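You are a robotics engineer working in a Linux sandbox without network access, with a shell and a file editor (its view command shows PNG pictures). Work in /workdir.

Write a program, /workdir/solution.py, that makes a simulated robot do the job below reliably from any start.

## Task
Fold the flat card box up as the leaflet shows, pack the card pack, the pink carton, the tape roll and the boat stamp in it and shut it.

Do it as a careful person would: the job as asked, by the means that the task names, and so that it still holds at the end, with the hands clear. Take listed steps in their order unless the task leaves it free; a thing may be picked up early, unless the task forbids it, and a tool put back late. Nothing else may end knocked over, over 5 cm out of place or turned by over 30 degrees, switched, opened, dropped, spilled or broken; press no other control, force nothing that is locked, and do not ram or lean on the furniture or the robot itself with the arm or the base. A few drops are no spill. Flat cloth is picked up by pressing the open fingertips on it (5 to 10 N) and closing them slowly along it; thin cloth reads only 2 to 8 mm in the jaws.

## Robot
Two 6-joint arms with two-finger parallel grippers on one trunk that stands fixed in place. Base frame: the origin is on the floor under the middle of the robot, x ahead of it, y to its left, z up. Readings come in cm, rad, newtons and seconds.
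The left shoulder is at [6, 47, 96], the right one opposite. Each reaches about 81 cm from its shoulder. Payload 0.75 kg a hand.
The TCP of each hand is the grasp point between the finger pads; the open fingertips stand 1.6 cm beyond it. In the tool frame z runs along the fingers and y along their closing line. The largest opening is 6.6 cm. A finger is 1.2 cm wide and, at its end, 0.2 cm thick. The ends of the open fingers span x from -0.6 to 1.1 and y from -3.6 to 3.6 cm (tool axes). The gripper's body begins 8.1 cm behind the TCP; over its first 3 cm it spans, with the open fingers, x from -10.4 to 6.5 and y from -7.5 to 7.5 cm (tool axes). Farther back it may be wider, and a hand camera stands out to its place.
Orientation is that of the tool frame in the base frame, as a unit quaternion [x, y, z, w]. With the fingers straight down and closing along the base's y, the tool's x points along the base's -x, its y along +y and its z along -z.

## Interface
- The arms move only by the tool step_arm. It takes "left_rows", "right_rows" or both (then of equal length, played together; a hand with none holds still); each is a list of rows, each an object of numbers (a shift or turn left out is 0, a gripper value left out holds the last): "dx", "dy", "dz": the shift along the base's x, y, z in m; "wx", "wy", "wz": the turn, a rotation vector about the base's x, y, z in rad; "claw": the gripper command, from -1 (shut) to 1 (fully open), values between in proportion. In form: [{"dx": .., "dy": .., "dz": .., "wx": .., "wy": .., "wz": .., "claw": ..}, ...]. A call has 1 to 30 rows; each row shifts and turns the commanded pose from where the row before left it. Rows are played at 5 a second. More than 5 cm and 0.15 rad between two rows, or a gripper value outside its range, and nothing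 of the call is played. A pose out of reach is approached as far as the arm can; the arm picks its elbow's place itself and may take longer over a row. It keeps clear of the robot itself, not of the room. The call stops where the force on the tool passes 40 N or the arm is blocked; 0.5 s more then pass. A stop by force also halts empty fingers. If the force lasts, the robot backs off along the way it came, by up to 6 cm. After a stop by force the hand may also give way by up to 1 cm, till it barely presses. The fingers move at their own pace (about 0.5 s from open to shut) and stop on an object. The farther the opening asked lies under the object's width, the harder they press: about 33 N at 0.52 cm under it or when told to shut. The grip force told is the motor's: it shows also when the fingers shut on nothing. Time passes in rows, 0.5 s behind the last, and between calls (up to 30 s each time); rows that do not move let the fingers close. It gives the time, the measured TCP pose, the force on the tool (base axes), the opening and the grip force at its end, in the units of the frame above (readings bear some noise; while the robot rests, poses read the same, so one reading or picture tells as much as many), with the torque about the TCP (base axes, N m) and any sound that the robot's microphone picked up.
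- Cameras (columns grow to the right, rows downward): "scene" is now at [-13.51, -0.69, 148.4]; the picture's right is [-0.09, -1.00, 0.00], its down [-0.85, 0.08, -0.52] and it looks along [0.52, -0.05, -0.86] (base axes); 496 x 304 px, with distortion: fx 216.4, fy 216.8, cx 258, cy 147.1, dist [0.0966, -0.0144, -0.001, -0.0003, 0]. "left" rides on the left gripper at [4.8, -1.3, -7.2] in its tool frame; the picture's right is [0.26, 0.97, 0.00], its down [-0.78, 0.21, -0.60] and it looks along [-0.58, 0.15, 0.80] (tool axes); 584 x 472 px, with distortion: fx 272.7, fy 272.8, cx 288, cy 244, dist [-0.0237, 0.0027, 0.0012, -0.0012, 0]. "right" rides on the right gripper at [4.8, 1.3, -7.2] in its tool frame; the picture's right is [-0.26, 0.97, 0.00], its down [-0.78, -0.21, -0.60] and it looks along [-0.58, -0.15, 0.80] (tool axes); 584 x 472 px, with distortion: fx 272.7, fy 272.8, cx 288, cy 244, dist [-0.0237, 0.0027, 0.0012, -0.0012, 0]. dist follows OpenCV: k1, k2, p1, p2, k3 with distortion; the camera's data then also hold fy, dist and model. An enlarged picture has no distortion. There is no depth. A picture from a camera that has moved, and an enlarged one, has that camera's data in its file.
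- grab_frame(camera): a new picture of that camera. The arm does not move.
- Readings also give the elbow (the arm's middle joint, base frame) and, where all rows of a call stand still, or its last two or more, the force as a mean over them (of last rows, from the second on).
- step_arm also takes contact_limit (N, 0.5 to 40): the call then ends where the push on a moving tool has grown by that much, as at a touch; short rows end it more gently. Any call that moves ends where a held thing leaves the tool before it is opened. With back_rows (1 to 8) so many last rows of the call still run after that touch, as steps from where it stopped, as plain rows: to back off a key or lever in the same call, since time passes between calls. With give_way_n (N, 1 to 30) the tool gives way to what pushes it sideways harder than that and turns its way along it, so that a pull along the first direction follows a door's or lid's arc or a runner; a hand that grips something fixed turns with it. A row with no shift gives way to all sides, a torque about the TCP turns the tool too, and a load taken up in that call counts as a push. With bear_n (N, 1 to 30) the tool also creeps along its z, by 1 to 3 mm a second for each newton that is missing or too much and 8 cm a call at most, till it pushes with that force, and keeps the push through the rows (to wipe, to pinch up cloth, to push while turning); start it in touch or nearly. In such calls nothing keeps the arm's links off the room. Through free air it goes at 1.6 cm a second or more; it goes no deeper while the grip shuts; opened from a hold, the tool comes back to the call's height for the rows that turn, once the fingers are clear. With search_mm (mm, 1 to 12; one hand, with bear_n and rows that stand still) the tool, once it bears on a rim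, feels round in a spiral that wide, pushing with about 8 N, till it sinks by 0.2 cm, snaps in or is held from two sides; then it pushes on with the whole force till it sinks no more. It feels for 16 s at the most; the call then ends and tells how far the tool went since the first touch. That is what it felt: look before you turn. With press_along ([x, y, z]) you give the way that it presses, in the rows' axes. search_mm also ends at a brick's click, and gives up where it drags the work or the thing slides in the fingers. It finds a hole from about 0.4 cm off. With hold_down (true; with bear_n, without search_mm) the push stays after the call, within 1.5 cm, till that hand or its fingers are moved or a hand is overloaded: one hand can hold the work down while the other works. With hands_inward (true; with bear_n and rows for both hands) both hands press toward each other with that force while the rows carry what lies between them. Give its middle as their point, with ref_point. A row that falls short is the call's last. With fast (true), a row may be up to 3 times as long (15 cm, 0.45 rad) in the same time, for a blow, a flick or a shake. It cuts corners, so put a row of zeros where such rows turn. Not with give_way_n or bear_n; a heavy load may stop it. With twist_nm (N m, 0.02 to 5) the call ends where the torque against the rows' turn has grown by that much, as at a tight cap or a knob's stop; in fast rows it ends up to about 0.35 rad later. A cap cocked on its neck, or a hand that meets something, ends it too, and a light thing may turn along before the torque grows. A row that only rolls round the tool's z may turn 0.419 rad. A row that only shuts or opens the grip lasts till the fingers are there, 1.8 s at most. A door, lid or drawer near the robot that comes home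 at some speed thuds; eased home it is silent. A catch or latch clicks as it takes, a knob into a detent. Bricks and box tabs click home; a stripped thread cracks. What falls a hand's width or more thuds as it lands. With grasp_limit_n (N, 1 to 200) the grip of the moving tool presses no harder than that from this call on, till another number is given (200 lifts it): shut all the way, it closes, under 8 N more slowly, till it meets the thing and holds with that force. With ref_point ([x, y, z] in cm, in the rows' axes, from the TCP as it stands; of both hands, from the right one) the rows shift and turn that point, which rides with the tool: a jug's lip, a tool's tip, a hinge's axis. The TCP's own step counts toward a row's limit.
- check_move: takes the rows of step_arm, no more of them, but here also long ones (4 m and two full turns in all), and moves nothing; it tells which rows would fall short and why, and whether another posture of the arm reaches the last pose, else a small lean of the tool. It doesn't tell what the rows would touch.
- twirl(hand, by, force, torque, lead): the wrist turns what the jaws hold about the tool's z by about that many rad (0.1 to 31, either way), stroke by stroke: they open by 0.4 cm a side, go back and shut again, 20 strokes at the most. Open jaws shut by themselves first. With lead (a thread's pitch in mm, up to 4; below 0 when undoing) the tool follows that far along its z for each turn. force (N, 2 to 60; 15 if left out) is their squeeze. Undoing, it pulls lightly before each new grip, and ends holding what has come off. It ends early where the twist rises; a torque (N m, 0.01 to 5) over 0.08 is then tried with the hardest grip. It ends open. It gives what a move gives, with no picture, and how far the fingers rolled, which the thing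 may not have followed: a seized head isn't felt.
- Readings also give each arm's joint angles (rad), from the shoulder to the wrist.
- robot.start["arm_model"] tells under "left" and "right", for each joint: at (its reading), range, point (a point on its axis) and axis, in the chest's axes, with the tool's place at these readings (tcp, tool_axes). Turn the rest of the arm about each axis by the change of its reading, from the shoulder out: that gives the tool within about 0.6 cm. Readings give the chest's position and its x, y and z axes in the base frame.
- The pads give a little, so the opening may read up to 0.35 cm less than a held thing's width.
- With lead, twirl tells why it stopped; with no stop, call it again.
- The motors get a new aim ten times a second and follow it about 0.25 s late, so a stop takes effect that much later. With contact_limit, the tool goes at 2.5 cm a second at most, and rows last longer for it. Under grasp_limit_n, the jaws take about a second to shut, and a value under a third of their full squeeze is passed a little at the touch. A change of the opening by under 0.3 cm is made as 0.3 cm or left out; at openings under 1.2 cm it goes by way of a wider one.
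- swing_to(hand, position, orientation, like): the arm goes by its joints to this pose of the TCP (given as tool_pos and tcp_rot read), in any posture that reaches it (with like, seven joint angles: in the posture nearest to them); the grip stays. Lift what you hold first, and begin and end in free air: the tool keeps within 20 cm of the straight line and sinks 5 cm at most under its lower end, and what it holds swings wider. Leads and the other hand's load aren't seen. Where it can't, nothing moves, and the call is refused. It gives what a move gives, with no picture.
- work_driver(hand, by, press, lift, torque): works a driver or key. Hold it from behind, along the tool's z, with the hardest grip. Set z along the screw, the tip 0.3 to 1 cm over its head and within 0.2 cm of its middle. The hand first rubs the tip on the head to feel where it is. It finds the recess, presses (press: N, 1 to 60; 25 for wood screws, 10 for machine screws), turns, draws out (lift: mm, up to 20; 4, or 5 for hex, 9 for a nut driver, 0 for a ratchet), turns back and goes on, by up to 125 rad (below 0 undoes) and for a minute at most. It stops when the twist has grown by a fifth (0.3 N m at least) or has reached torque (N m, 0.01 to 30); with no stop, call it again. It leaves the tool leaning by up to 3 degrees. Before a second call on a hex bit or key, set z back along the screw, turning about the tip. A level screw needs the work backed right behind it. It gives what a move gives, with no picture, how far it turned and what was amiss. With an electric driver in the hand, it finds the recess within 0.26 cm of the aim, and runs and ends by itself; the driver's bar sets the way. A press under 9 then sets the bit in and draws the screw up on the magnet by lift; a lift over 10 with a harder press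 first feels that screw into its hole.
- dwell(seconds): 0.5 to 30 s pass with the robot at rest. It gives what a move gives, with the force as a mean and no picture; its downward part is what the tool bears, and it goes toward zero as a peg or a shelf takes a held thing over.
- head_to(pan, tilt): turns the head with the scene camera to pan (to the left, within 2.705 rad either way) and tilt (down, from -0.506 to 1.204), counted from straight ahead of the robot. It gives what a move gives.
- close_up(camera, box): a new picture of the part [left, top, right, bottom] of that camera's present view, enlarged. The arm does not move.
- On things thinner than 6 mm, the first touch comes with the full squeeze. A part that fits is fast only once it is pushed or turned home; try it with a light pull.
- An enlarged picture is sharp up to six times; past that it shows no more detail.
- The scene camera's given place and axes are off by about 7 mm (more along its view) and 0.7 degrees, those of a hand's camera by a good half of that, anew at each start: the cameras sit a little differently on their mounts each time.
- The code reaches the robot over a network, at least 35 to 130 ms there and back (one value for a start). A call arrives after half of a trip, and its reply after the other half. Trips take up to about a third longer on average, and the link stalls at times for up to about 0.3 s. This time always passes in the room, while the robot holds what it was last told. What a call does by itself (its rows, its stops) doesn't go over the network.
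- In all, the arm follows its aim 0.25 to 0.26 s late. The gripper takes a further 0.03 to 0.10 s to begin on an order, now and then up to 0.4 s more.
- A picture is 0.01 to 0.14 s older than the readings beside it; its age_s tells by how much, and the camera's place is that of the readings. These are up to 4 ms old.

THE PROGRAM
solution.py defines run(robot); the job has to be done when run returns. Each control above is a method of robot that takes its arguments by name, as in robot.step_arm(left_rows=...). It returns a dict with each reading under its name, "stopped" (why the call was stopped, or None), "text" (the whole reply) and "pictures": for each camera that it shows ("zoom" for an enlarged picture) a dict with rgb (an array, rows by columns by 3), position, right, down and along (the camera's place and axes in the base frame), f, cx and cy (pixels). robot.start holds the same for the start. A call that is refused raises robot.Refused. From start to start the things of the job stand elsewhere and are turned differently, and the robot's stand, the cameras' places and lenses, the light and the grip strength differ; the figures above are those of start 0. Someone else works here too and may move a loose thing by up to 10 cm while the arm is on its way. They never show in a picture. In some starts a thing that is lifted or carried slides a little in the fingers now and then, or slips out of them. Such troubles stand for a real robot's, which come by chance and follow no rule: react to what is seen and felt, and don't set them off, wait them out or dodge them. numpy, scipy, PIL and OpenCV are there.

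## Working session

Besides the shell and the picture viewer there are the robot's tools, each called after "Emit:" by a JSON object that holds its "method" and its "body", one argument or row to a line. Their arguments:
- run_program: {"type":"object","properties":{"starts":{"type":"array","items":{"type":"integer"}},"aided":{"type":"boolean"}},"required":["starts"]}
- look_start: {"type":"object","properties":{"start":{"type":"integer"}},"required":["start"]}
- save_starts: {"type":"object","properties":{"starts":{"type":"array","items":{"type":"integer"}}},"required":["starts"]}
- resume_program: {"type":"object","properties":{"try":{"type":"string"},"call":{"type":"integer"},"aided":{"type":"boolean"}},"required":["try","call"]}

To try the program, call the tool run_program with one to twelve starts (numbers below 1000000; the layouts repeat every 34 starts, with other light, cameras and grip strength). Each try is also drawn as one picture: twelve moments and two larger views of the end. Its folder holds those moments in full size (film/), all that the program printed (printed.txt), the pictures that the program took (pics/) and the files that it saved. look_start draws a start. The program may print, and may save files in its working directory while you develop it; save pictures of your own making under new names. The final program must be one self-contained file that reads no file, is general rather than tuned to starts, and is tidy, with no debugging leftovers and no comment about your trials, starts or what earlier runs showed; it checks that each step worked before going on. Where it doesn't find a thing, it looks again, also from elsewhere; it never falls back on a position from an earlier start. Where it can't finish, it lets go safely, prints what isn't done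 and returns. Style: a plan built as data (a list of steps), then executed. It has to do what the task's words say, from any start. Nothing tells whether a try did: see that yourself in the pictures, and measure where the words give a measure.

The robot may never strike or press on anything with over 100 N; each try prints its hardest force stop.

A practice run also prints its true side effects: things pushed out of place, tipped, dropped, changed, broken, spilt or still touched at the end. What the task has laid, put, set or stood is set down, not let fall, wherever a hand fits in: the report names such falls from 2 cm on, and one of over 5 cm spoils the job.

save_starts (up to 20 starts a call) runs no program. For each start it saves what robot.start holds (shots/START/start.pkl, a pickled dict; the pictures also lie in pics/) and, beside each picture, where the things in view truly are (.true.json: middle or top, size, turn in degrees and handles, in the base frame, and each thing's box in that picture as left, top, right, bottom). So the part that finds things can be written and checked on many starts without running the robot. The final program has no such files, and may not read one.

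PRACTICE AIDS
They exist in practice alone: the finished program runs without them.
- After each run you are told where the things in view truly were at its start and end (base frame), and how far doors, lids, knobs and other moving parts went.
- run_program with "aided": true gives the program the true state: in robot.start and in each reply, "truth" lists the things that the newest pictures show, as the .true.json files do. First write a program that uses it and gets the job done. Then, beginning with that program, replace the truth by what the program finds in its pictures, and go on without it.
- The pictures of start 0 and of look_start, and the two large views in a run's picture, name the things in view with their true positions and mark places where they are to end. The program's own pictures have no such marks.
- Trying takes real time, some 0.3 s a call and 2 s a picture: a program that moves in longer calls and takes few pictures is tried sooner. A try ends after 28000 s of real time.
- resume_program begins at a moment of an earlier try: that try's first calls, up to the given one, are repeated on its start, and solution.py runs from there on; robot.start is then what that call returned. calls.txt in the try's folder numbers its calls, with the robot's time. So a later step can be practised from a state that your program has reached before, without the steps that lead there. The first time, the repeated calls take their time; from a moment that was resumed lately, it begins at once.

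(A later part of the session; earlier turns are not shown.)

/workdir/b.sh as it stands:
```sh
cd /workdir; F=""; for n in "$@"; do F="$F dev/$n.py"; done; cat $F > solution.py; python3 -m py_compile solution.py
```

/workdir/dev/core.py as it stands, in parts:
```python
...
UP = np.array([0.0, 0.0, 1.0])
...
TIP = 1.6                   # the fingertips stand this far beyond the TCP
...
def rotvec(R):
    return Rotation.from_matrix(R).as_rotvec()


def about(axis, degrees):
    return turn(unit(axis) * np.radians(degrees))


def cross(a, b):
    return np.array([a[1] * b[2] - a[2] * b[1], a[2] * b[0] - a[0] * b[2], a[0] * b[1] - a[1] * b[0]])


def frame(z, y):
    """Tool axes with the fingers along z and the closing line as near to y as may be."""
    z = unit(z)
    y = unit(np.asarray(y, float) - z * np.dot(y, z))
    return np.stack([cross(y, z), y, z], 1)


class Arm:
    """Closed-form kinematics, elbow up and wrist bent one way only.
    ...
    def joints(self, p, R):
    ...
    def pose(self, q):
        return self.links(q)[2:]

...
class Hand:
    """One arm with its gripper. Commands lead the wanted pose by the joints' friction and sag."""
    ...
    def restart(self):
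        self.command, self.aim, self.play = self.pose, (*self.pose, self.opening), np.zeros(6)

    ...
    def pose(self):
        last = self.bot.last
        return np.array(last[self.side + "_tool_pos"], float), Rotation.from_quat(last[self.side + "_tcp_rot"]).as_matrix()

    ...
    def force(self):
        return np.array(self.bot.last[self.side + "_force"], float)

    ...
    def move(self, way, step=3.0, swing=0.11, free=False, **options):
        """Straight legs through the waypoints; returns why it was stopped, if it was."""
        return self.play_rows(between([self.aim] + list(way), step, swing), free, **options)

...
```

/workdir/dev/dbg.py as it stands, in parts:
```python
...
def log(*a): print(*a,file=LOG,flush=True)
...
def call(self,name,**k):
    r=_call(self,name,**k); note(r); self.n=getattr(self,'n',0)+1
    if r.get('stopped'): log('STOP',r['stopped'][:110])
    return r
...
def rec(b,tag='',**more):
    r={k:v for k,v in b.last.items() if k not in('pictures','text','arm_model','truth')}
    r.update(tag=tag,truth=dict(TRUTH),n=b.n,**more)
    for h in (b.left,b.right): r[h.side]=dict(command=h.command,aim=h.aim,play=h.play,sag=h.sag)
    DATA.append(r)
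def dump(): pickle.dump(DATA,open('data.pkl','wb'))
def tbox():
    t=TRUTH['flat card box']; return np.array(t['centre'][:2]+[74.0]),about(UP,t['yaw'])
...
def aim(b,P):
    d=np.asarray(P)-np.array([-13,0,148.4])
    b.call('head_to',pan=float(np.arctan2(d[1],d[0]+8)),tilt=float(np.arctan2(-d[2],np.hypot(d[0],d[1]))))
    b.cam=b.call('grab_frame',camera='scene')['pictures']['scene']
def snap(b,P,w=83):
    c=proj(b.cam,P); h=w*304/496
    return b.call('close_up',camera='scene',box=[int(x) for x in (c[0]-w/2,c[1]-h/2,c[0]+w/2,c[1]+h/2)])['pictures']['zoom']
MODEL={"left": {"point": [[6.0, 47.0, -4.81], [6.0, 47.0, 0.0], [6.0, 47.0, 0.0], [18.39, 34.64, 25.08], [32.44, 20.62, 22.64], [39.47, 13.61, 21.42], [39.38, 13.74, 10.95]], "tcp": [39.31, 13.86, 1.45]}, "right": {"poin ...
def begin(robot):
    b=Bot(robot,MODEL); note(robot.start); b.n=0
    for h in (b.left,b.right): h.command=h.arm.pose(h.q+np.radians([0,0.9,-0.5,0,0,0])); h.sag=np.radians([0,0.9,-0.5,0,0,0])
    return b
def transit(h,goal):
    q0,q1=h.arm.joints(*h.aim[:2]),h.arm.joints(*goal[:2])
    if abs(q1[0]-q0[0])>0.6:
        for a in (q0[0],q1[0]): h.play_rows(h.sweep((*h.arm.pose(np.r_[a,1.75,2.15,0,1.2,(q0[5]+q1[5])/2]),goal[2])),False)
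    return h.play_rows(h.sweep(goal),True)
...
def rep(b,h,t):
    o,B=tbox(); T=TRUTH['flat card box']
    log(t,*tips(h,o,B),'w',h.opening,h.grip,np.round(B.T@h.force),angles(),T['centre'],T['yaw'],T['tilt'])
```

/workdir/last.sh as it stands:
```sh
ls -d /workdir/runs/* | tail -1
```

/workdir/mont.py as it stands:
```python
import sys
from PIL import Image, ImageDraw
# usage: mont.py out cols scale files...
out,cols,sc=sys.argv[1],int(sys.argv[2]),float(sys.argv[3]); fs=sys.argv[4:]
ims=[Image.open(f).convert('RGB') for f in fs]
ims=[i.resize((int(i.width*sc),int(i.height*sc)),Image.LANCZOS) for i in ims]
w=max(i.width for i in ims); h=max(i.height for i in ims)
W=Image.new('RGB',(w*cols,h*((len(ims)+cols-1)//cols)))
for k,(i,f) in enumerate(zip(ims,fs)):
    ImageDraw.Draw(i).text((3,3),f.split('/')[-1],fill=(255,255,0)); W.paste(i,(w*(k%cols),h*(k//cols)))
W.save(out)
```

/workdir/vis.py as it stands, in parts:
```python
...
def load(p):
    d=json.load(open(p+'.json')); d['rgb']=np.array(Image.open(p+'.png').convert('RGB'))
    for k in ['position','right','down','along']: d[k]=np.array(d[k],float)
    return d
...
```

View /workdir/tmp/a.png

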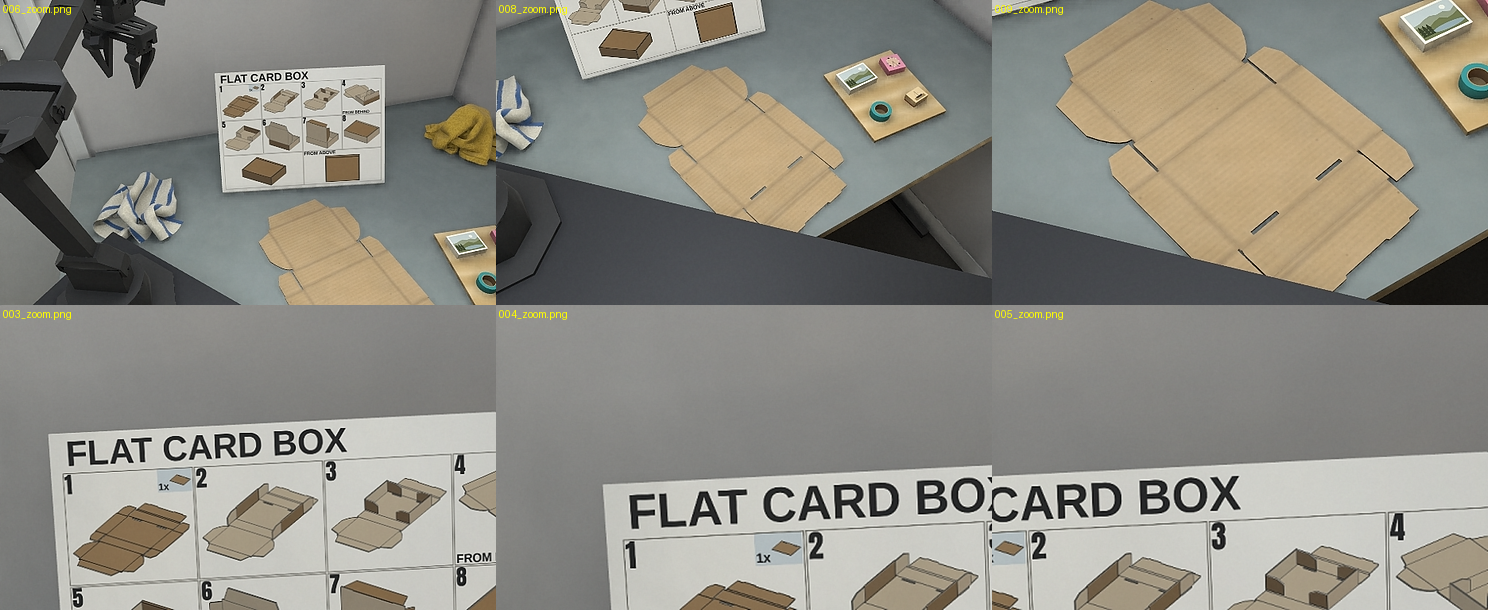

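```bash
cd /workdir; cat >> dev/dbg.py <<'E'
_pr=Hand.play_rows
def pr(self,*a,**k):
    s=_pr(self,*a,**k); rec(self.bot,'',hand=self.side,stop=s); return s
Hand.play_rows=pr
def st(p): return np.array([(p[0]+p[1]-20)/2**.5,(p[0]-p[1])/2**.5])
E
cat > dev/e12.py <<'E'
def tilted(closing,lean):
    R=frame(-UP,closing); a=np.linalg.norm(lean)
    return about(cross(UP,lean),a)@R if a>0 else R
def at(P,R,w=0,side=0): return (P-R@[0,side*w/2,TIP],R,w)
def press(h,P,R,w,N,side=0):
    transit(h,at(P+UP*7,R,w,side)); h.move([at(P+UP*3,R,w,side)],free=True); h.move([at(P+UP*1.2,R,w,side)],1,free=True)
    f0=h.force[2]; z=0.3
    for k in range(8):
        h.move([at(P+UP*z,R,w,side)],0.5); f=h.force[2]-f0
        if f>N-3: break
        z-=min(0.4,(N-f)/40)
    rep(h.bot,h,'press z %.2f'%z); return z
def run(robot):
    try: go(robot)
    finally: dump()
def go(robot):
    b=begin(robot); L,Rh=b.left,b.right; o,B=tbox(); aim(b,o); U,V=B[:,0],B[:,1]
    log('box',st(o))
    press(Rh,o+U*5-V*5+UP*0.3,tilted(-U,-V*25+U*10),0,24)
    b.call('grab_frame',camera='scene'); o,B=tbox(); U,V=B[:,0],B[:,1]
    E=-U; c=o+E*8.65+UP*0.14+V*0
    R=tilted(-E,E*10); R=R if R[:,0]@V>0 else tilted(E,E*10); side=np.sign(R[:,1]@E)
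    def P(th,r): return c+r*(E*np.cos(np.radians(th))+UP*np.sin(np.radians(th)))
    z=press(L,P(0,5.2)-UP*.14,R,6.6,5,side)
    for r in (4.3,3.9,3.5):
        L.move([at(P(0,r)+UP*(z-.14),R,6.6,side)],0.4); rep(b,L,'in')
    for th,r in ((4,3.5),(10,3.5),(20,3.5),(35,3.5),(55,3.5),(70,3.2),(90,3)):
        L.move([at(P(th,r),R,6.6,side)],0.4); rep(b,L,'th %d'%th)
    b.call('grab_frame',camera='scene'); snap(b,c,120)
    last=90
    for top in (120,145,165,None):
        L.move([at(P(last,4.8),R,6.6,side),at(P(last,4.8)+UP*3,R,6.6,side)],1); rep(b,L,'free')
        if top is None: break
        th=TRUTH['left side']['now']
        L.move([at(P(th-15,5.5)+UP*3,R,6.6,side),at(P(th-15,5.5),R,6.6,side),at(P(th-15,3.2),R,6.6,side)],1)
        L.move([at(P(t,3.2),R,6.6,side) for t in np.arange(th-15,top,10)]+[at(P(top,3.2),R,6.6,side)],0.6); rep(b,L,'top %d'%top)
        snap(b,c,120); last=top-35
        L.move([at(P(t,3.2),R,6.6,side) for t in np.arange(top,last,-10)],1)
E
./b.sh core dbg e12
```

```text
(no output)
```

Emit:
{"method": "run_program", "body": {
  "starts": [1],
  "aided": true
}}

```text
start 1: the program ran to its end; ended at 70 s after 48 calls; force stops 3, the hardest at 46 N; side effects: none; picture: runs/022_start1/film.png
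truly, at the start (base frame, cm): flat card box middle [37.4, 11.7, 74.1], turned -44.0 degrees; card pack middle [59.2, -4.0, 75.7], turned -43.0 degrees; flat card box inside top [37.5, 11.8, 74.3], turned -44.0 degrees; pink carton middle [65.4, -10.5, 75.7], turned -54.0 degrees; tape roll middle [52.0, -10.2, 75.7], turned 133.0 degrees; boat stamp middle [57.8, -16.4, 75.7], turned -37.0 degrees; flat card box right front ear middle [38.8, -2.3, 74.1], turned to -0.0 degrees (shut 90.0, open 0.0); flat card box left front ear middle [23.4, 12.8, 74.1], turned to -0.0 degrees (shut 90.0, open 0.0); flat card box front wall middle [31.3, 5.4, 74.1], turned to -0.0 degrees (shut 90.0, open 0.0); flat card box wall top middle [29.5, 3.6, 74.1], turned to -0.0 degrees (shut 90.0, open 0.0); flat card box inner wall middle [27.8, 1.9, 74.1], turned to 0.0 degrees (shut 90.0, open 0.0); flat card box left side middle [29.7, 19.3, 74.1], turned to 0.0 degrees (shut 90.0, open 0.0); flat card box left back ear middle [35.8, 25.5, 74.1], turned to 0.0 degrees (shut 90.0, open 0.0); flat card box right side middle [45.2, 4.2, 74.1], turned to 0.0 degrees (shut 90.0, open 0.0); flat card box back wall middle [43.6, 18.0, 74.1], turned to -0.0 degrees (shut 90.0, open 0.0); goods board middle [58.0, -10.0, 74.4], turned -47.0 degrees
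truly, at the end (base frame, cm): flat card box middle [39.2, 11.9, 74.2], turned -45.0 degrees; card pack middle [59.2, -4.0, 75.7], turned -43.0 degrees; flat card box inside top [39.3, 12.0, 74.3], turned -45.0 degrees; pink carton middle [65.4, -10.5, 75.7], turned -54.0 degrees; tape roll middle [52.0, -10.2, 75.7], turned 133.0 degrees; boat stamp middle [57.8, -16.4, 75.7], turned -37.0 degrees; flat card box front wall middle [32.9, 5.7, 74.2], turned to 0.0 degrees (shut 90.0, open 0.0); flat card box wall top middle [31.2, 3.9, 74.2], turned to -0.0 degrees (shut 90.0, open 0.0); flat card box right front ear middle [40.4, -2.1, 74.2], turned to 0.0 degrees (shut 90.0, open 0.0); flat card box inner wall middle [29.4, 2.2, 74.2], turned to -0.0 degrees (shut 90.0, open 0.0); flat card box right side middle [46.8, 4.3, 74.2], turned to 0.0 degrees (shut 90.0, open 0.0); flat card box left side middle [31.5, 19.6, 74.2], turned to -0.1 degrees (shut 90.0, open 0.0); flat card box back wall middle [45.4, 18.2, 74.2], turned to -0.0 degrees (shut 90.0, open 0.0); flat card box left front ear middle [25.1, 13.2, 74.2], turned to 0.1 degrees (shut 90.0, open 0.0); flat card box left back ear middle [37.7, 25.7, 74.2], turned to 0.1 degrees (shut 90.0, open 0.0); flat card box right back ear middle [53.0, 10.5, 74.2], turned to 0.0 degrees (shut 90.0, open 0.0)
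truly, parts that move: flat card box right front ear turns from 90 (shut) to 0 (open) degrees: -0 at the start, -0 to -0 on the way, 0 at the end; flat card box left front ear turns from 90 (shut) to 0 (open) degrees: -0 at the start, -0 to 0.1 on the way, 0.1 at the end; flat card box front wall turns from 90 (shut) to 0 (open) degrees: -0 at the start, -0 to -0 on the way, 0 at the end; flat card box wall top turns from 90 (shut) to 0 (open) degrees: -0 at the start, -0 to -0 on the way, -0 at the end; flat card box inner wall turns from 90 (shut) to 0 (open) degrees: 0 at the start, 0 to 0 on the way, -0 at the end; flat card box left side turns from 90 (shut) to 0 (open) degrees: 0 at the start, -0.1 to 0.7 on the way, -0.1 at the end; flat card box left back ear turns from 90 (shut) to 0 (open) degrees: 0 at the start, 0 to 0.1 on the way, 0.1 at the end; flat card box right side turns from 90 (shut) to 0 (open) degrees: 0 at the start, 0 to 0 on the way, 0 at the end
```

```bash
cd /workdir; cat $(./last.sh)/log.txt
```

```text
box [20.58 18.17]
press z -2.58 [ 5.55 -4.62  0.14] [ 5.55 -4.62  0.14] w 0.0 19.0 [  2. -11.  17.] {} [37.8, 12.5, 74.1] -44.0 0
press z 0.02 [-7.43 -0.24  1.05] [-13.93  -0.28  -0.07] w 6.59 0.1 [-3.  1.  7.] {} [37.9, 12.6, 74.1] -44.0 0
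in [-6.21 -0.36  1.29] [-12.69  -0.32   0.14] w 6.59 0.1 [-6. -0.  2.] {} [37.9, 12.6, 74.1] -44.0 0
in [-6.06 -0.25  1.21] [-12.56  -0.19   0.1 ] w 6.59 0.1 [-7.  0.  3.] {} [37.9, 12.6, 74.1] -44.0 0
in [-5.98 -0.17  1.01] [-12.49  -0.13  -0.03] w 6.59 0.1 [-12.   0.   4.] {} [37.9, 12.6, 74.1] -44.0 0
th 4 [-5.68 -0.21  1.93] [-12.17  -0.29   0.78] w 6.59 0.1 [ 1. -0. -4.] {} [38.1, 12.5, 74.1] -45.0 0
th 10 [-5.31 -0.25  2.46] [-11.79  -0.36   1.24] w 6.59 0.0 [-0.  0. -6.] {} [38.1, 12.5, 74.1] -45.0 0
th 20 [-5.14 -0.21  3.03] [-11.61  -0.32   1.82] w 6.59 0.1 [-1.  0. -5.] {} [38.1, 12.5, 74.1] -45.0 0
th 35 [-4.81 -0.2   3.88] [-11.28  -0.33   2.65] w 6.59 0.1 [-0.  1. -5.] {} [38.1, 12.5, 74.1] -45.0 0
th 55 [-3.84 -0.33  4.84] [-10.31  -0.46   3.61] w 6.59 0.1 [-0. -0. -6.] {} [38.1, 12.6, 74.1] -45.0 0
th 70 [-3.22 -0.28  4.39] [-9.71 -0.43  3.26] w 6.59 0.1 [-6. -0.  2.] {} [38.1, 12.6, 74.1] -45.0 0
th 90 [-2.12 -0.3   4.37] [-8.61 -0.45  3.24] w 6.59 0.1 [-7.  0.  2.] {} [38.1, 12.6, 74.1] -45.0 0
free [-1.96 -0.21  9.59] [-8.43 -0.33  8.38] w 6.59 0.1 [ 0. -1. -4.] {} [38.1, 12.6, 74.1] -45.0 0
STOP stopped in row 14 (left hand): the force on the tool passed its limit at 46 N (the readings are from after the
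top 120 [-0.62 -0.46  4.81] [-7.1  -0.57  3.59] w 6.59 0.0 [-7.  0.  2.] {} [38.6, 12.4, 74.1] -45.0 0
free [-2.53 -0.66 10.27] [-8.99 -0.79  8.97] w 6.59 0.1 [ 0.  0. -6.] {} [38.6, 12.4, 74.1] -45.0 0
STOP stopped in row 14 (left hand): the force on the tool passed its limit at 42 N (the readings are from after the
top 145 [ 0.19 -0.38  3.91] [-6.28 -0.52  2.65] w 6.59 0.0 [-7.  1.  2.] {} [38.8, 12.2, 74.2] -45.0 0
free [-0.74 -0.46 10.1 ] [-7.19 -0.57  8.77] w 6.59 0.0 [ 1.  0. -5.] {} [38.8, 12.2, 74.2] -45.0 0
STOP stopped in row 15 (left hand): the force on the tool passed its limit at 40 N (the readings are from after the
top 165 [ 0.27 -0.51  2.94] [-6.2  -0.61  1.7 ] w 6.59 0.2 [-7. -1.  2.] {} [39.2, 11.9, 74.2] -45.0 0
free [ 0.02 -0.41  9.23] [-6.45 -0.54  7.97] w 6.59 0.0 [ 1. -0. -6.] {} [39.2, 11.9, 74.2] -45.0 0
```

```bash
cd /workdir; cat > tmp/k.py <<'E'
import sys,pickle; sys.path.insert(0,'dev')
from core import *
exec([l for l in open('dev/dbg.py') if l.startswith('MODEL')][0])
np.set_printoptions(precision=2,suppress=True,linewidth=200)
D=pickle.load(open(sys.argv[1]+'/data.pkl','rb'))
def jac(A,q):
    p,R=A.pose(q); J=[]
    for i in range(6):
        d=np.zeros(6); d[i]=1e-5; p1,R1=A.pose(q+d); J.append(np.r_[(p1-p)/100,rotvec(R1@R.T)]/1e-5)
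    return np.array(J).T
for r in D:
    s=r['hand']
    if r['stop']: continue
    A=Arm(MODEL[s],np.array([0,0,96.]))
    q=A.joints(np.array(r[s+'_tool_pos']),Rotation.from_quat(r[s+'_tcp_rot']).as_matrix()); qc=A.joints(*r[s]['command'])
    t=jac(A,q).T@np.r_[r[s+'_force'],r[s+'_moment']]
    print(s[0],np.degrees(qc-q),-t,r[s]['play'].round(0),q[2].round(2))
E
python3 tmp/k.py runs/022_start1
```

```text
r [ 0.08  0.77 -0.34  0.83 -0.79 -1.14] [-0.45 -0.2  -2.06 -0.05 -1.56 -0.02] [ 1. -1. -1.  1. -1. -1.] 1.12
r [-0.04  0.86  0.67  0.54 -0.87 -0.26] [-0.24 -1.29  0.97 -0.04  0.22  0.02] [-1. -1.  1.  1. -1. -1.] 1.15
r [-0.14  0.67  0.13  1.29 -0.53 -1.03] [ 0.04 -1.94  1.07 -0.01  0.15  0.03] [ 1. -1.  1.  1. -1.  1.] 1.15
r [-0.25  0.74 -0.14  1.11 -1.06 -1.42] [-1.22 -0.85 -1.8  -0.07 -1.48  0.05] [-1. -1. -1.  1. -1. -1.] 1.14
r [-0.23  0.72 -0.14  1.14 -1.07 -1.52] [-0.6  -0.32 -2.06  0.04 -1.48  0.05] [-1. -1. -1.  1. -1. -1.] 1.14
r [-0.24  0.55 -0.08  0.96 -1.01 -1.3 ] [ 0.06 -0.72 -1.56  0.09 -1.22  0.02] [-1. -1. -1.  1. -1. -1.] 1.13
r [-0.19  0.18 -0.19  0.68 -0.69 -0.91] [-0.12 -2.72 -0.15  0.03 -0.74  0.04] [-1. -1. -1.  1. -1. -1.] 1.13
r [-0.18 -0.11 -0.08  0.63 -0.67 -0.83] [-0.57 -4.08 -0.2  -0.03 -1.06  0.05] [-1. -1. -1.  1. -1. -1.] 1.13
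r [-0.22 -0.45 -0.13  0.73 -0.42 -1.01] [-0.85 -5.94  0.77 -0.06 -0.8   0.1 ] [-1. -1. -1.  1. -1. -1.] 1.13
r [-0.14 -0.62  0.18  0.49 -0.61 -0.62] [-0.04 -7.58  1.64  0.02 -0.56  0.1 ] [-1. -1. -1.  1. -1. -1.] 1.12
r [-0.17 -0.92  0.08  0.63 -0.53 -0.88] [-0.29 -7.93  1.72 -0.05 -0.55  0.06] [-1. -1. -1.  1. -1. -1.] 1.12
l [ 0.2   1.49 -0.26 -0.39  0.36  0.79] [0.23 0.31 2.03 0.17 1.13 0.08] [ 1.  1.  1.  1. -1.  1.] 1.98
l [ 0.23  0.15 -0.5  -1.22  0.78  1.24] [ 0.19 -1.18  1.08  0.1   0.24  0.04] [ 0. -1.  1. -1. -1.  1.] 2.0
l [ 0.21  0.27 -0.61 -0.03  0.78  0.03] [ 0.02 -1.02  0.38 -0.11 -0.12 -0.08] [ 1. -1.  1. -1. -1.  1.] 2.0
l [ 0.12  0.34 -0.6  -1.05  0.68  1.6 ] [-0.18 -0.39 -0.31  0.02 -0.34  0.05] [-1. -1.  1.  1. -1. -1.] 2.01
l [ 0.15  0.47 -0.62 -1.15  0.71  1.57] [-0.21 -0.64 -0.52  0.06 -0.5   0.08] [-1. -1.  1.  1. -1. -1.] 2.01
l [ 0.15  0.45 -0.53 -1.14  0.6   1.56] [-0.28 -1.66 -0.32  0.04 -0.69  0.07] [-1. -1.  1.  1. -1. -1.] 2.0
l [ 0.44  0.33 -0.99 -0.87  0.96  1.09] [ 0.36  0.11 -1.9  -0.   -0.84 -0.07] [ 0. -1. -1. -0.  1.  1.] 1.96
l [ 0.41  0.25 -1.29 -0.84  0.82  0.63] [ 0.24  0.02 -2.18 -0.03 -1.03 -0.07] [ 1. -1. -1. -1.  1.  1.] 1.95
l [ 0.53  0.38 -1.46 -1.08  0.42  0.93] [ 0.25  0.86 -4.68 -0.02 -2.31 -0.1 ] [ 1. -1. -1. -1.  1.  1.] 1.94
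l [ 0.06  1.81 -1.13 -0.11  0.53 -0.35] [ 0.1   1.5  -0.64 -0.07 -0.15 -0.07] [ 1.  1. -1. -1.  1.  1.] 1.93
l [ 0.05  1.77 -0.94  0.07  0.99 -0.25] [ 0.01  2.29 -1.22 -0.06 -0.08 -0.08] [ 1.  1. -1. -1.  1.  1.] 1.93
l [ 0.02  1.86 -0.8   0.    0.82 -0.23] [ 0.1   1.77 -1.21 -0.07 -0.18 -0.08] [ 1.  1. -1. -1.  1.  1.] 1.92
l [ 0.09  1.68 -1.11 -0.23  1.1   0.19] [-0.14  1.91 -1.16 -0.12 -0.06 -0.07] [ 1.  1. -1. -1.  1.  1.] 1.9
l [ 0.21  1.63 -0.95 -0.25  0.89  0.32] [ 0.1   2.13 -1.29 -0.04 -0.12 -0.05] [ 1.  1. -1. -1.  1.  1.] 1.86
l [ 0.23  0.38 -1.02 -0.35  0.86  0.64] [ 0.38 -0.11 -1.91  0.01 -0.97 -0.08] [ 1. -1. -1. -1.  1.  1.] 1.83
l [ 0.29  0.41 -1.   -0.36  0.88  0.7 ] [ 0.21  0.3  -2.42 -0.03 -1.2  -0.08] [ 1. -1. -1. -1.  1.  1.] 1.78
l [ 0.19  1.95 -0.99 -0.48  1.06  0.44] [ 0.35  1.52 -0.76  0.04  0.15 -0.05] [ 1.  1. -1. -1.  1.  1.] 1.75
l [ 0.18 -0.18 -0.56 -0.24  0.58  0.11] [ 0.15  0.03 -2.28  0.04 -1.27 -0.01] [ 1. -1. -1. -1.  1.  1.] 1.7
l [-0.25  1.23  0.18  0.07  0.45 -0.23] [ 0.49  0.81  2.17  0.07  1.34 -0.02] [-0.  1.  1. -0. -1. -1.] 1.78
l [-0.21  1.3  -0.57 -0.07  0.86  0.21] [ 0.02  2.18 -1.34 -0.08 -0.06 -0.06] [-1.  1. -1. -1.  1.  1.] 1.76
l [-0.01 -0.26 -0.76  0.23  0.49 -0.17] [-0.18  0.48 -2.48 -0.13 -1.42 -0.06] [ 1. -1. -1. -1. -1.  1.] 1.67
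l [-0.32  1.28  0.38  0.22  0.4  -0.59] [-0.11  0.69  2.16  0.06  1.55  0.06] [-0.  1.  1. -1. -0. -0.] 1.72
l [-0.07  1.19 -0.69 -0.27  1.06  0.17] [-0.04  2.07 -0.88 -0.05  0.18 -0.02] [ 0.  1. -1. -1.  1.  1.] 1.68
l [ 0.12 -0.13 -0.35 -0.05  0.03 -0.17] [ 0.6   0.27 -2.4   0.08 -1.4  -0.06] [ 1. -1. -1. -1. -1.  1.] 1.64
l [-0.13  1.35  0.29  0.1   0.45 -0.3 ] [ 0.18  0.49  2.47 -0.07  1.68 -0.07] [ 0.  1.  1. -1.  1.  0.] 1.68
l [ 0.07  1.18 -0.66 -0.19  0.41  0.1 ] [ 0.25  2.56 -1.29  0.03  0.09 -0.04] [ 1.  1. -1. -1.  1.  1.] 1.62
```

```bash
cd /workdir; cat > dev/e12.py <<'E'
def tilted(closing,lean):
    R=frame(-UP,closing); a=np.linalg.norm(lean)
    return about(cross(UP,lean),a)@R if a>0 else R
def at(P,R,w=0,side=0): return (P-R@[0,side*w/2,TIP],R,w)
def raw(h,shifts,**k):
    r=h.bot.call('step_arm',**{h.side+'_rows':[dict(zip(('dx','dy','dz'),map(float,np.asarray(s)/100))) for s in shifts]},**k); h.restart(); return r
Z=np.zeros(3)
def hover(h,P,R,w,side=0):
    transit(h,at(P+UP*7,R,w,side)); h.move([at(P+UP*3,R,w,side)],free=True); h.move([at(P+UP*1,R,w,side)],1,free=True)
def run(robot):
    try: go(robot)
    finally: dump()
def go(robot):
    b=begin(robot); L,Rh=b.left,b.right; o,B=tbox(); aim(b,o); U,V=B[:,0],B[:,1]
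    log('box',st(o))
    hover(Rh,o+U*5-V*5+UP*0.3,tilted(-U,-V*25+U*10),0); rep(b,Rh,'hover')
    r=raw(Rh,[Z]*12,bear_n=20,press_along=[0,0,-1],hold_down=True); rep(b,Rh,'held'); log(r['text'][:400])
    b.call('grab_frame',camera='scene'); o,B=tbox(); U,V=B[:,0],B[:,1]
    E=-U; c=o+E*8.65+UP*0.14+V*0
    R=tilted(-E,E*10); R=R if R[:,0]@V>0 else tilted(E,E*10); side=np.sign(R[:,1]@E)
    def P(th,r): return c+r*(E*np.cos(np.radians(th))+UP*np.sin(np.radians(th)))
    for N,slope in ((12,0),(18,0),(25,0)):
        hover(L,P(0,5.2)-UP*.14,R,6.6,side); rep(b,L,'hover')
        r=raw(L,[Z]*6,bear_n=3,press_along=[0,0,-1]); rep(b,L,'down'); log(r['text'][:400])
        r=raw(L,[-E*0.2]*7,bear_n=3,press_along=[0,0,-1]); rep(b,L,'in'); b.call('grab_frame',camera='left')
        r=raw(L,[Z]*5,bear_n=N,press_along=list(-E)); rep(b,L,'push'); b.call('grab_frame',camera='left')
        r=raw(L,[UP*0.2]*8,bear_n=N,press_along=list(-E)); rep(b,L,'up'); b.call('grab_frame',camera='left')
        if TRUTH['left side']['now']>3:
            r=raw(L,[UP*0.3]*6,bear_n=N,press_along=list(-E)); rep(b,L,'up'); snap(b,c,120)
        p,_=L.pose; L.move([(p+E*2+UP*1,R,6.6),(p+E*2+UP*4,R,6.6)],free=True); rep(b,L,'free')
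        if TRUTH['left side']['now']>3: break
E
./b.sh core dbg e12
```

```text
(no output)
```

Emit:
{"method": "run_program", "body": {
  "starts": [1],
  "aided": true
}}

```text
start 1: the program ran to its end; ended at 51 s after 40 calls; force stops 0; side effects: order box is still touched; picture: runs/023_start1/film.png
truly, at the start (base frame, cm): flat card box middle [37.4, 11.7, 74.1], turned -44.0 degrees; card pack middle [59.2, -4.0, 75.7], turned -43.0 degrees; flat card box inside top [37.5, 11.8, 74.3], turned -44.0 degrees; pink carton middle [65.4, -10.5, 75.7], turned -54.0 degrees; tape roll middle [52.0, -10.2, 75.7], turned 133.0 degrees; boat stamp middle [57.8, -16.4, 75.7], turned -37.0 degrees; flat card box right front ear middle [38.8, -2.3, 74.1], turned to -0.0 degrees (shut 90.0, open 0.0); flat card box left front ear middle [23.4, 12.8, 74.1], turned to -0.0 degrees (shut 90.0, open 0.0); flat card box front wall middle [31.3, 5.4, 74.1], turned to -0.0 degrees (shut 90.0, open 0.0); flat card box wall top middle [29.5, 3.6, 74.1], turned to -0.0 degrees (shut 90.0, open 0.0); flat card box inner wall middle [27.8, 1.9, 74.1], turned to 0.0 degrees (shut 90.0, open 0.0); flat card box left side middle [29.7, 19.3, 74.1], turned to 0.0 degrees (shut 90.0, open 0.0); flat card box left back ear middle [35.8, 25.5, 74.1], turned to 0.0 degrees (shut 90.0, open 0.0); flat card box right side middle [45.2, 4.2, 74.1], turned to 0.0 degrees (shut 90.0, open 0.0); flat card box back wall middle [43.6, 18.0, 74.1], turned to -0.0 degrees (shut 90.0, open 0.0); goods board middle [58.0, -10.0, 74.4], turned -47.0 degrees
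truly, at the end (base frame, cm): flat card box middle [39.7, 12.2, 74.1], turned -46.0 degrees; card pack middle [59.2, -4.0, 75.7], turned -43.0 degrees; flat card box inside top [39.8, 12.3, 74.3], turned -46.0 degrees; pink carton middle [65.4, -10.5, 75.7], turned -54.0 degrees; tape roll middle [52.0, -10.2, 75.7], turned 133.0 degrees; boat stamp middle [57.8, -16.4, 75.7], turned -37.0 degrees; flat card box front wall middle [33.3, 6.1, 74.2], turned to 0.1 degrees (shut 90.0, open 0.0); flat card box wall top middle [31.6, 4.4, 74.2], turned to -0.0 degrees (shut 90.0, open 0.0); flat card box inner wall middle [29.8, 2.7, 74.2], turned to -0.0 degrees (shut 90.0, open 0.0); flat card box right front ear middle [40.7, -1.8, 74.2], turned to 0.1 degrees (shut 90.0, open 0.0); flat card box left side middle [32.2, 20.0, 74.1], turned to 0.0 degrees (shut 90.0, open 0.0); flat card box right side middle [47.2, 4.4, 74.2], turned to 0.1 degrees (shut 90.0, open 0.0); flat card box left front ear middle [25.7, 13.7, 74.2], turned to 0.2 degrees (shut 90.0, open 0.0); flat card box left back ear middle [38.6, 26.1, 74.2], turned to 0.2 degrees (shut 90.0, open 0.0); flat card box back wall middle [46.1, 18.3, 74.2], turned to 0.0 degrees (shut 90.0, open 0.0); flat card box right back ear middle [53.5, 10.5, 74.2], turned to 0.0 degrees (shut 90.0, open 0.0)
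truly, parts that move: flat card box right front ear turns from 90 (shut) to 0 (open) degrees: -0 at the start, -0 to 0.1 on the way, 0.1 at the end; flat card box left front ear turns from 90 (shut) to 0 (open) degrees: -0 at the start, -0 to 0.2 on the way, 0.2 at the end; flat card box front wall turns from 90 (shut) to 0 (open) degrees: -0 at the start, -0 to 0.1 on the way, 0.1 at the end; flat card box wall top turns from 90 (shut) to 0 (open) degrees: -0 at the start, -0 to -0 on the way, -0 at the end; flat card box inner wall turns from 90 (shut) to 0 (open) degrees: 0 at the start, 0 to 0 on the way, -0 at the end; flat card box left side turns from 90 (shut) to 0 (open) degrees: 0 at the start, -0.1 to 0.4 on the way, 0 at the end; flat card box left back ear turns from 90 (shut) to 0 (open) degrees: 0 at the start, 0 to 0.2 on the way, 0.2 at the end; flat card box right side turns from 90 (shut) to 0 (open) degrees: 0 at the start, 0 to 0.1 on the way, 0.1 at the end
```

```bash
cd /workdir; cat $(./last.sh)/log.txt | cut -c1-260
```

```text
box [20.58 18.17]
hover [ 4.48 -5.33  1.25] [ 4.48 -5.33  1.25] w 0.0 19.2 [ 0. -2.  4.] {} [37.4, 11.7, 74.1] -44.0 0
held [ 4.6  -5.31  0.15] [ 4.6  -5.31  0.15] w 0.0 19.1 [  2. -10.  21.] {} [37.9, 12.7, 74.1] -44.0 0
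time_s: 9.8
left_tool_pos: [26.91, 10.55, 106.55]
left_tcp_rot: [0.002, 1.0, 0.007, -0.004]
left_force: [0.8, 0.0, 0.7]
left_mean force: [0.64, -0.65, 0.44]
left_moment: [-0.03, 0.07, 0.01]
left_gripper_width: 6.59
left_finger_force: 0.0
left_joint angles: [1.051, 0.225, 0.0, 1.26, 0.002, 1.674, 1.045]
left_elbow: [12.2, 36.2, 123.92]
right_tool_pos: [37.22, 4.96, 75.54]
right_tcp_rot: [-0.381, 0.
hover [-7.45  0.05  2.02] [-13.95   0.02   0.91] w 6.59 0.1 [-2. -0.  3.] {} [38.0, 12.8, 74.1] -44.0 0
down [-7.41  0.09  1.3 ] [-13.9    0.06   0.18] w 6.59 0.1 [-1.  0.  4.] {} [38.0, 12.8, 74.1] -44.0 0
time_s: 19.6
left_tool_pos: [30.19, 20.44, 76.32]
left_tcp_rot: [0.916, 0.392, 0.034, 0.078]
left_force: [-0.6, 0.7, 4.0]
left_mean force: [-0.61, 0.64, 3.09]
left_moment: [0.11, 0.11, 0.04]
left_gripper_width: 6.59
left_finger_force: 0.1
left_joint angles: [0.84, 0.386, 0.0, 2.204, -0.045, 0.38, -1.452]
left_elbow: [17.2, 34.49, 121.58]
right_tool_pos: [37.26, 5.03, 75.54]
right_tcp_rot: [-0.382,
in [-6.23  0.13  1.34] [-12.73   0.1    0.23] w 6.59 0.1 [-5. -1.  2.] {} [38.0, 12.8, 74.1] -44.0 0
push [-5.81  0.17  1.06] [-12.34   0.13   0.17] w 6.59 0.2 [-21.  -0.  18.] {} [38.0, 12.8, 74.1] -44.0 0
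up [-2.73  0.03  2.85] [-9.23 -0.    1.75] w 6.59 0.0 [-6.  0.  2.] {} [38.0, 12.9, 74.1] -44.0 0
free [-3.85 -0.17  8.13] [-10.31  -0.14   6.83] w 6.59 0.1 [ 1.  1. -5.] {} [38.0, 12.9, 74.1] -44.0 0
hover [-6.84 -0.24  2.21] [-13.33  -0.3    1.02] w 6.59 0.1 [-5.  1.  3.] {} [38.0, 12.9, 74.1] -44.0 0
down [-6.79 -0.29  1.47] [-13.28  -0.36   0.3 ] w 6.59 0.1 [-4.  1.  4.] {} [38.0, 12.9, 74.1] -44.0 0
time_s: 31.9
left_tool_pos: [30.35, 19.83, 76.46]
left_tcp_rot: [0.915, 0.394, 0.035, 0.082]
left_force: [-1.9, 3.3, 3.8]
left_mean force: [-2.72, 3.49, 3.02]
left_moment: [0.1, 0.12, -0.06]
left_gripper_width: 6.59
left_finger_force: 0.1
left_joint angles: [0.848, 0.389, 0.0, 2.189, -0.042, 0.386, -1.443]
left_elbow: [17.19, 34.31, 121.51]
right_tool_pos: [37.33, 5.13, 75.53]
right_tcp_rot: [-0.3
in [-6.06 -0.38  1.12] [-12.56  -0.4    0.04] w 6.59 0.1 [-12.   1.   2.] {} [38.1, 12.9, 74.1] -44.0 0
push [-5.97 -0.42  0.83] [-12.52  -0.53  -0.06] w 6.61 0.1 [-24.   3.  14.] {} [38.6, 12.7, 74.1] -45.0 0
up [-4.55 -1.03  2.42] [-11.05  -1.31   1.36] w 6.59 0.2 [-2.  1. -1.] {} [39.7, 12.1, 74.1] -46.0 0
free [-6.   -1.39  7.52] [-12.46  -1.53   6.24] w 6.59 0.1 [ 1. -0. -5.] {} [39.7, 12.1, 74.1] -46.0 0
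hover [-9.07 -1.1   2.1 ] [-15.55  -1.41   0.93] w 6.59 0.0 [-1.  0.  3.] {} [39.7, 12.2, 74.1] -46.0 0
down [-9.08 -1.13  1.26] [-15.56  -1.42   0.11] w 6.59 0.1 [-2.  0.  3.] {} [39.7, 12.2, 74.1] -46.0 0
time_s: 44.0
left_tool_pos: [30.02, 20.37, 76.26]
left_tcp_rot: [0.915, 0.394, 0.035, 0.08]
left_force: [-1.5, 1.9, 3.3]
left_mean force: [-1.11, 1.76, 3.21]
left_moment: [0.1, 0.11, 0.06]
left_gripper_width: 6.59
left_finger_force: 0.1
left_joint angles: [0.846, 0.386, 0.0, 2.208, -0.051, 0.374, -1.436]
left_elbow: [17.1, 34.43, 121.6]
right_tool_pos: [38.76, 4.41, 75.52]
right_tcp_rot: [-0.372, 
in [-7.83 -1.19  1.42] [-14.31  -1.48   0.27] w 6.59 0.0 [-6. -1.  2.] {} [39.7, 12.2, 74.1] -46.0 0
push [-5.16 -1.18  1.31] [-11.65  -1.47   0.21] w 6.59 0.1 [-8.  0.  5.] {} [39.7, 12.2, 74.1] -46.0 0
up [-0.08 -1.04  2.87] [-6.57 -1.32  1.72] w 6.59 0.2 [-7.  1.  2.] {} [39.7, 12.2, 74.1] -46.0 0
free [-1.84 -1.03  6.57] [-8.34 -1.19  5.5 ] w 6.59 0.0 [ 1.  0. -5.] {} [39.7, 12.2, 74.1] -46.0 0
```

```bash
cd /workdir; ls runs/023_start1/pics | grep left.png; python3 mont.py tmp/a.png 3 0.9 $(ls runs/023_start1/pics/*left.png | sed -n 2,7p)
```

```text
000_left.png
016_left.png
018_left.png
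020_left.png
029_left.png
031_left.png
033_left.png
042_left.png
044_left.png
046_left.png
```

View /workdir/tmp/a.png

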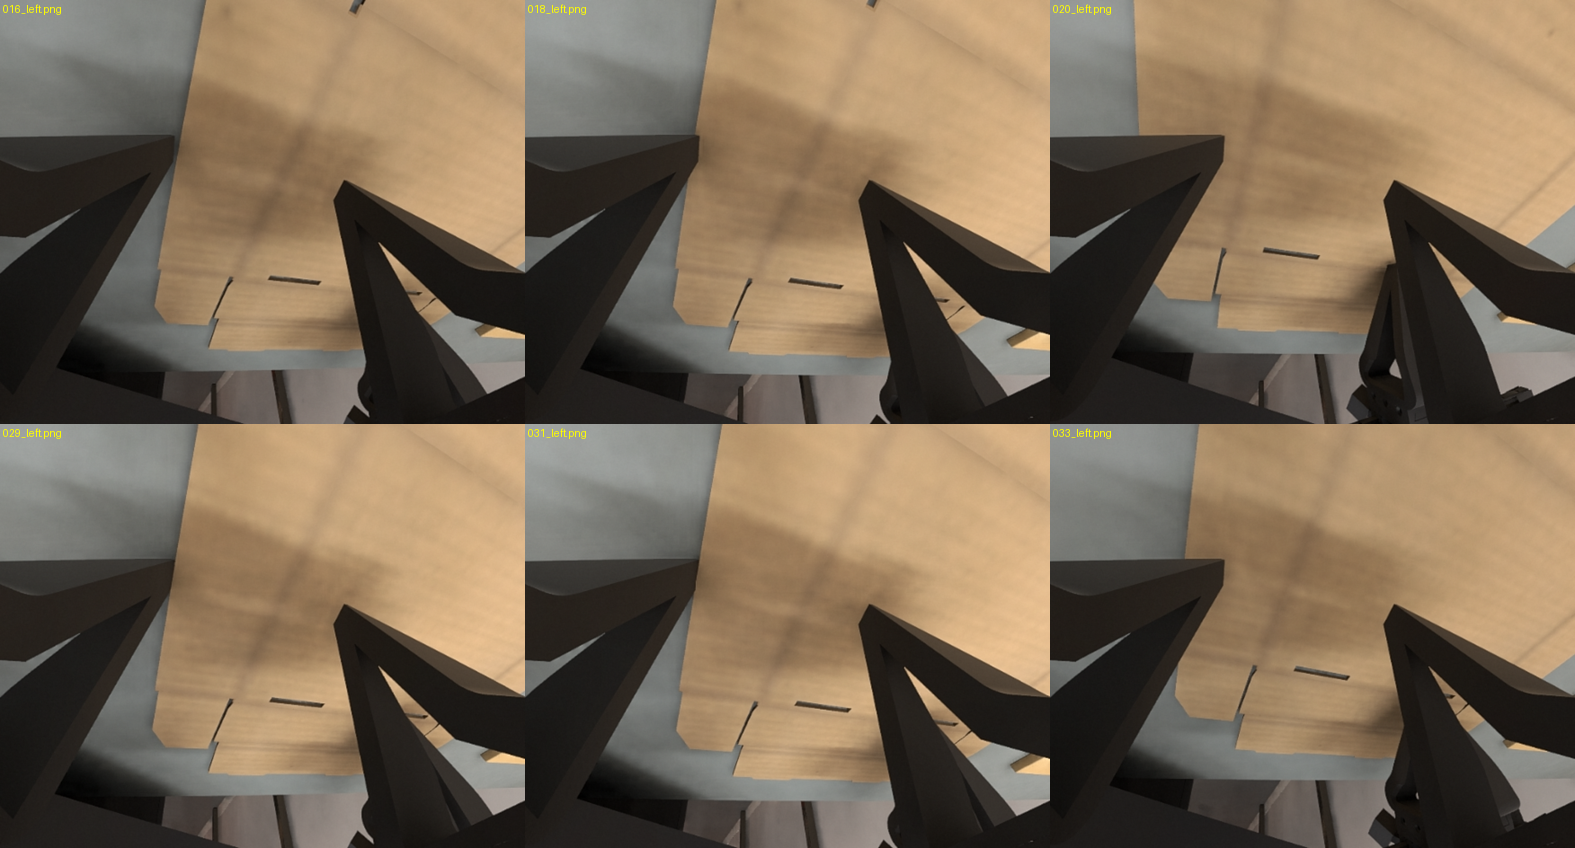

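```bash
cd /workdir; cat dev/e7.py; cat runs/017_start1/log.txt | cut -c1-170 | head -50; grep -n "def \|class " dev/lib0.py
```

```text
def claw_of(w): return float(np.clip(w/3.3-1,-1,1))
def cycle(b,h,sgn,mode,F=12,top=25,z=-0.75,over=109,drag=0.0,rate=0.06,pre=0.0):
    name=('left' if sgn<0 else 'right')+' side'
    b.look(); o,B=b.box(); E=B[:,0]*sgn; A=np.cross(E,UP); V=B[:,1]
    th0=b.truth[name]['now']
    def W(e,w): return o+E*(8.65+e)+V*0.5+UP*w
    def rep(t):
        T=b.truth['flat card box']; p,R=b.pose(h); w=b.last[h+'_gripper_width']; rec(b,t)
        y=R[:,1]*np.sign(R[:,1]@E); f=lambda x:np.array([(x-o)@E-8.65,x[2]-74])
        log(' ',t,f(b.tip(h)+y*w/2),f(b.tip(h)-y*w/2),w,b.last[h+'_finger_force'],np.round([b.force(h)@E,b.force(h)[2]]),b.truth[name]['now'],round((T['centre']-o)@E,2),(b.rep['stopped'] or '')[:60])
    R0=frame(-UP,E)
    if R0[:,0]@V>0: R0=frame(-UP,-E)
    def pose(inner,roll,w,claw=None):
        Q=Rot.from_rotvec(A*np.radians(roll)).as_matrix(); R=Q@R0
        return (inner+Q@E*w/2-TIP*R[:,2],R,claw_of(w) if claw is None else claw)
    log(name,mode,th0)
    edge=4.33*np.cos(np.radians(th0)); d=min(6.6-0.9-edge,3.0 if mode=='over' else 2.2); r0=-2.5
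    b.go(h,[pose(W(-d,7),r0,6.6),pose(W(-d,1),r0,6.6)],grasp_limit_n=200)
    b.go(h,[pose(W(-d,z),r0,6.6)],v=0.4,w=0.03); rep('flat')
    if mode!='over':
        b.go(h,[pose(W(-d-pre,z),r0,d+edge,claw_of(d+edge-1))]*7,v=0.3,grasp_limit_n=F); rep('sq')
        for roll in ([1] if mode=='nudge' else [1,4,8,12,18,top]):
            w=b.last[h+'_gripper_width']
            if b.last[h+'_finger_force']<3: break
            sh=pre+drag*min(roll+2.5,15); b.go(h,[pose(W(-d-sh,z),roll,w,claw_of(w-1))],v=0.3,w=rate); rep('r%d'%roll)
        w=b.last[h+'_gripper_width']
        d+=sh; b.go(h,[pose(W(-d,1),roll,w,claw_of(w+0.3)),pose(W(-d,1),roll,w+1),pose(W(-d,7),roll,w+1)]); rep('up')
    else:
        for th in [t for t in (60,75,90,100) if t>th0+8]+[over]:
            roll=min(25,(th-th0)*0.8); t=np.radians(th); r=np.radians(roll)
            c=np.array([4.33*np.cos(t)+0.14*np.sin(t)+d,4.33*np.sin(t)-0.14]); w=c@[np.cos(r),np.sin(r)]
            b.go(h,[pose(W(-d,z+0.2),roll,w)]*2,v=0.4,w=0.06); rep('t%d'%th)
        b.look(h)
        b.go(h,[pose(W(-d,1),roll,w),pose(W(-d,1),0,5),pose(W(-d,7),0,5)]); rep('up')
    return b.truth[name]['now']
def run(robot):
    b=Bot(robot); o,B=b.box(); aim(b,o); h='left'
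    for sgn in (-1,1):
        th=0
        for k,kw in enumerate([dict(F=13,z=-0.9,drag=0.07,pre=0.3,rate=0.02),dict(F=16,z=-0.95,drag=0.07,pre=0.3,rate=0.02),dict(F=10,z=-0.9,drag=0.07,pre=0.3,rate=0.02)]):
            if th>40: break
            th=cycle(b,h,sgn,'lift',top=28,**kw)
        if th>40: cycle(b,h,sgn,'over')
left side lift 0.0
  flat [ 5.33 -0.12] [-1.25  0.25] 6.59 0.1 [ 5. 23.] 0.0 0.0 
  sq [ 3.86 -0.1 ] [-1.16  0.19] 5.02 7.2 [12. 19.] 0.1 0.0 
  r1 [3.33 0.19] [-1.67  0.17] 5.0 12.3 [12. 20.] 4.3 -0.57 
  r4 [3.08 0.48] [-1.89  0.19] 4.98 11.5 [11. 20.] 8.1 -0.78 
  r8 [2.81 0.8 ] [-2.11  0.18] 4.96 11.0 [12. 18.] 12.7 -1.06 
  r12 [2.51 1.16] [-2.3   0.18] 4.91 11.7 [ 9. 18.] 18.0 -1.27 
  r18 [1.52 1.3 ] [-2.15  0.19] 3.84 0.0 [ 6. 11.] 4.7 -1.13 
  up [2.33 8.45] [-1.9   6.08] 4.85 0.1 [-0. -4.] 4.7 -1.2 
left side lift 4.7
  flat [ 5.48 -0.13] [-1.1   0.23] 6.59 0.1 [ 6. 19.] 4.7 0.0 
  sq [ 3.98 -0.1 ] [-1.03  0.18] 5.02 6.6 [11. 19.] 4.9 0.07 
  r1 [3.38 0.19] [-1.58  0.19] 4.96 12.9 [13. 20.] 8.7 -0.56 
  r4 [3.11 0.47] [-1.83  0.2 ] 4.94 12.9 [13. 21.] 12.4 -0.77 
  r8 [2.82 0.8 ] [-2.03  0.19] 4.89 13.3 [13. 19.] 17.2 -0.98 
  r12 [2.49 1.12] [-2.29  0.18] 4.87 12.7 [12. 18.] 22.1 -1.27 
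  r18 [2.03 1.45] [-2.04  0.19] 4.26 9.2 [ 9. 14.] 26.5 -1.62 
  r28 [1.39 2.06] [-2.17  0.19] 4.03 13.8 [12. 16.] 36.3 -2.05 
  up [2.51 8.72] [-1.9   6.25] 5.06 0.0 [-1. -4.] 12.3 -2.26 
left side lift 12.3
  flat [ 5.44 -0.12] [-1.14  0.23] 6.59 1.1 [ 7. 19.] 12.3 0.0 
  sq [ 3.77 -0.13] [-1.17  0.16] 4.94 7.2 [11. 16.] 12.3 -0.07 
  r1 [3.18 0.21] [-1.71  0.19] 4.89 8.7 [10. 15.] 16.7 -0.56 
  r4 [2.91 0.47] [-1.93  0.19] 4.85 9.3 [10. 16.] 20.5 -0.85 
  r8 [2.63 0.77] [-2.16  0.18] 4.83 8.6 [12. 16.] 25.1 -1.13 
  r12 [2.26 1.13] [-2.42  0.2 ] 4.77 9.4 [11. 17.] 30.2 -1.41 
  r18 [1.99 1.52] [-2.25  0.19] 4.45 8.7 [ 9. 16.] 36.6 -1.48 
  r28 [1.44 2.03] [-2.07  0.18] 3.97 8.5 [12. 14.] 44.8 -1.83 
  up [2.5  8.42] [-1.83  6.  ] 4.96 0.0 [-1. -5.] 18.3 -2.12 
right side lift 0.3
  flat [-2.38  3.26] [-8.84  4.58] 6.59 0.2 [15. -2.] 0.3 0.0 
  sq [-4.17  3.23] [-8.78  4.16] 4.7 0.0 [20. -4.] 0.3 0.0 
6:def unit(v): v=np.asarray(v,float); return v/np.linalg.norm(v)
7:def frame(z,y):
9:def rz(a): return Rot.from_euler('z',a).as_matrix()
10:class Bot:
11:    def __init__(s,robot):
15:    def note(s,r):
20:    def pose(s,h): return np.array(s.last[h+'_tool_pos'],float),Rot.from_quat(s.last[h+'_tcp_rot']).as_matrix()
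21:    def tip(s,h): p,R=s.pose(h); return p+R[:,2]*TIP
22:    def force(s,h): return np.array(s.last[h+'_force'])
23:    def step(s,**k): return s.note(s.r.step_arm(**k))
24:    def rows(s,h,way,start=None,v=2.0,w=0.12):
36:    def go(s,h,way,v=3.0,w=0.14,**k):
44:    def look(s,cam='scene'): return s.note(s.r.grab_frame(camera=cam))
45:    def zoom(s,box,cam='scene'): return s.note(s.r.close_up(camera=cam,box=[int(b) for b in box]))
46:    def box(s):
48:    def angles(s): return {k:t['now'] for k,t in s.truth.items() if 'now' in t and abs(t['now'])>0.5}
50:def log(*a): print(*a,file=LOG,flush=True)
51:def extra(r):
53:def proj(c,P):
56:def aim(b,P):
60:def snap(b,P,w=83):
63:def touch(b,h,d=(0,0,-1),dist=2.5,lim=5):
73:def polar(h,p,R):
76:def unpolar(h,a,r,z,Q):
78:def transit(b,h,p,R,claw=None):
88:def settle(b,h,p,R,n=2):
```

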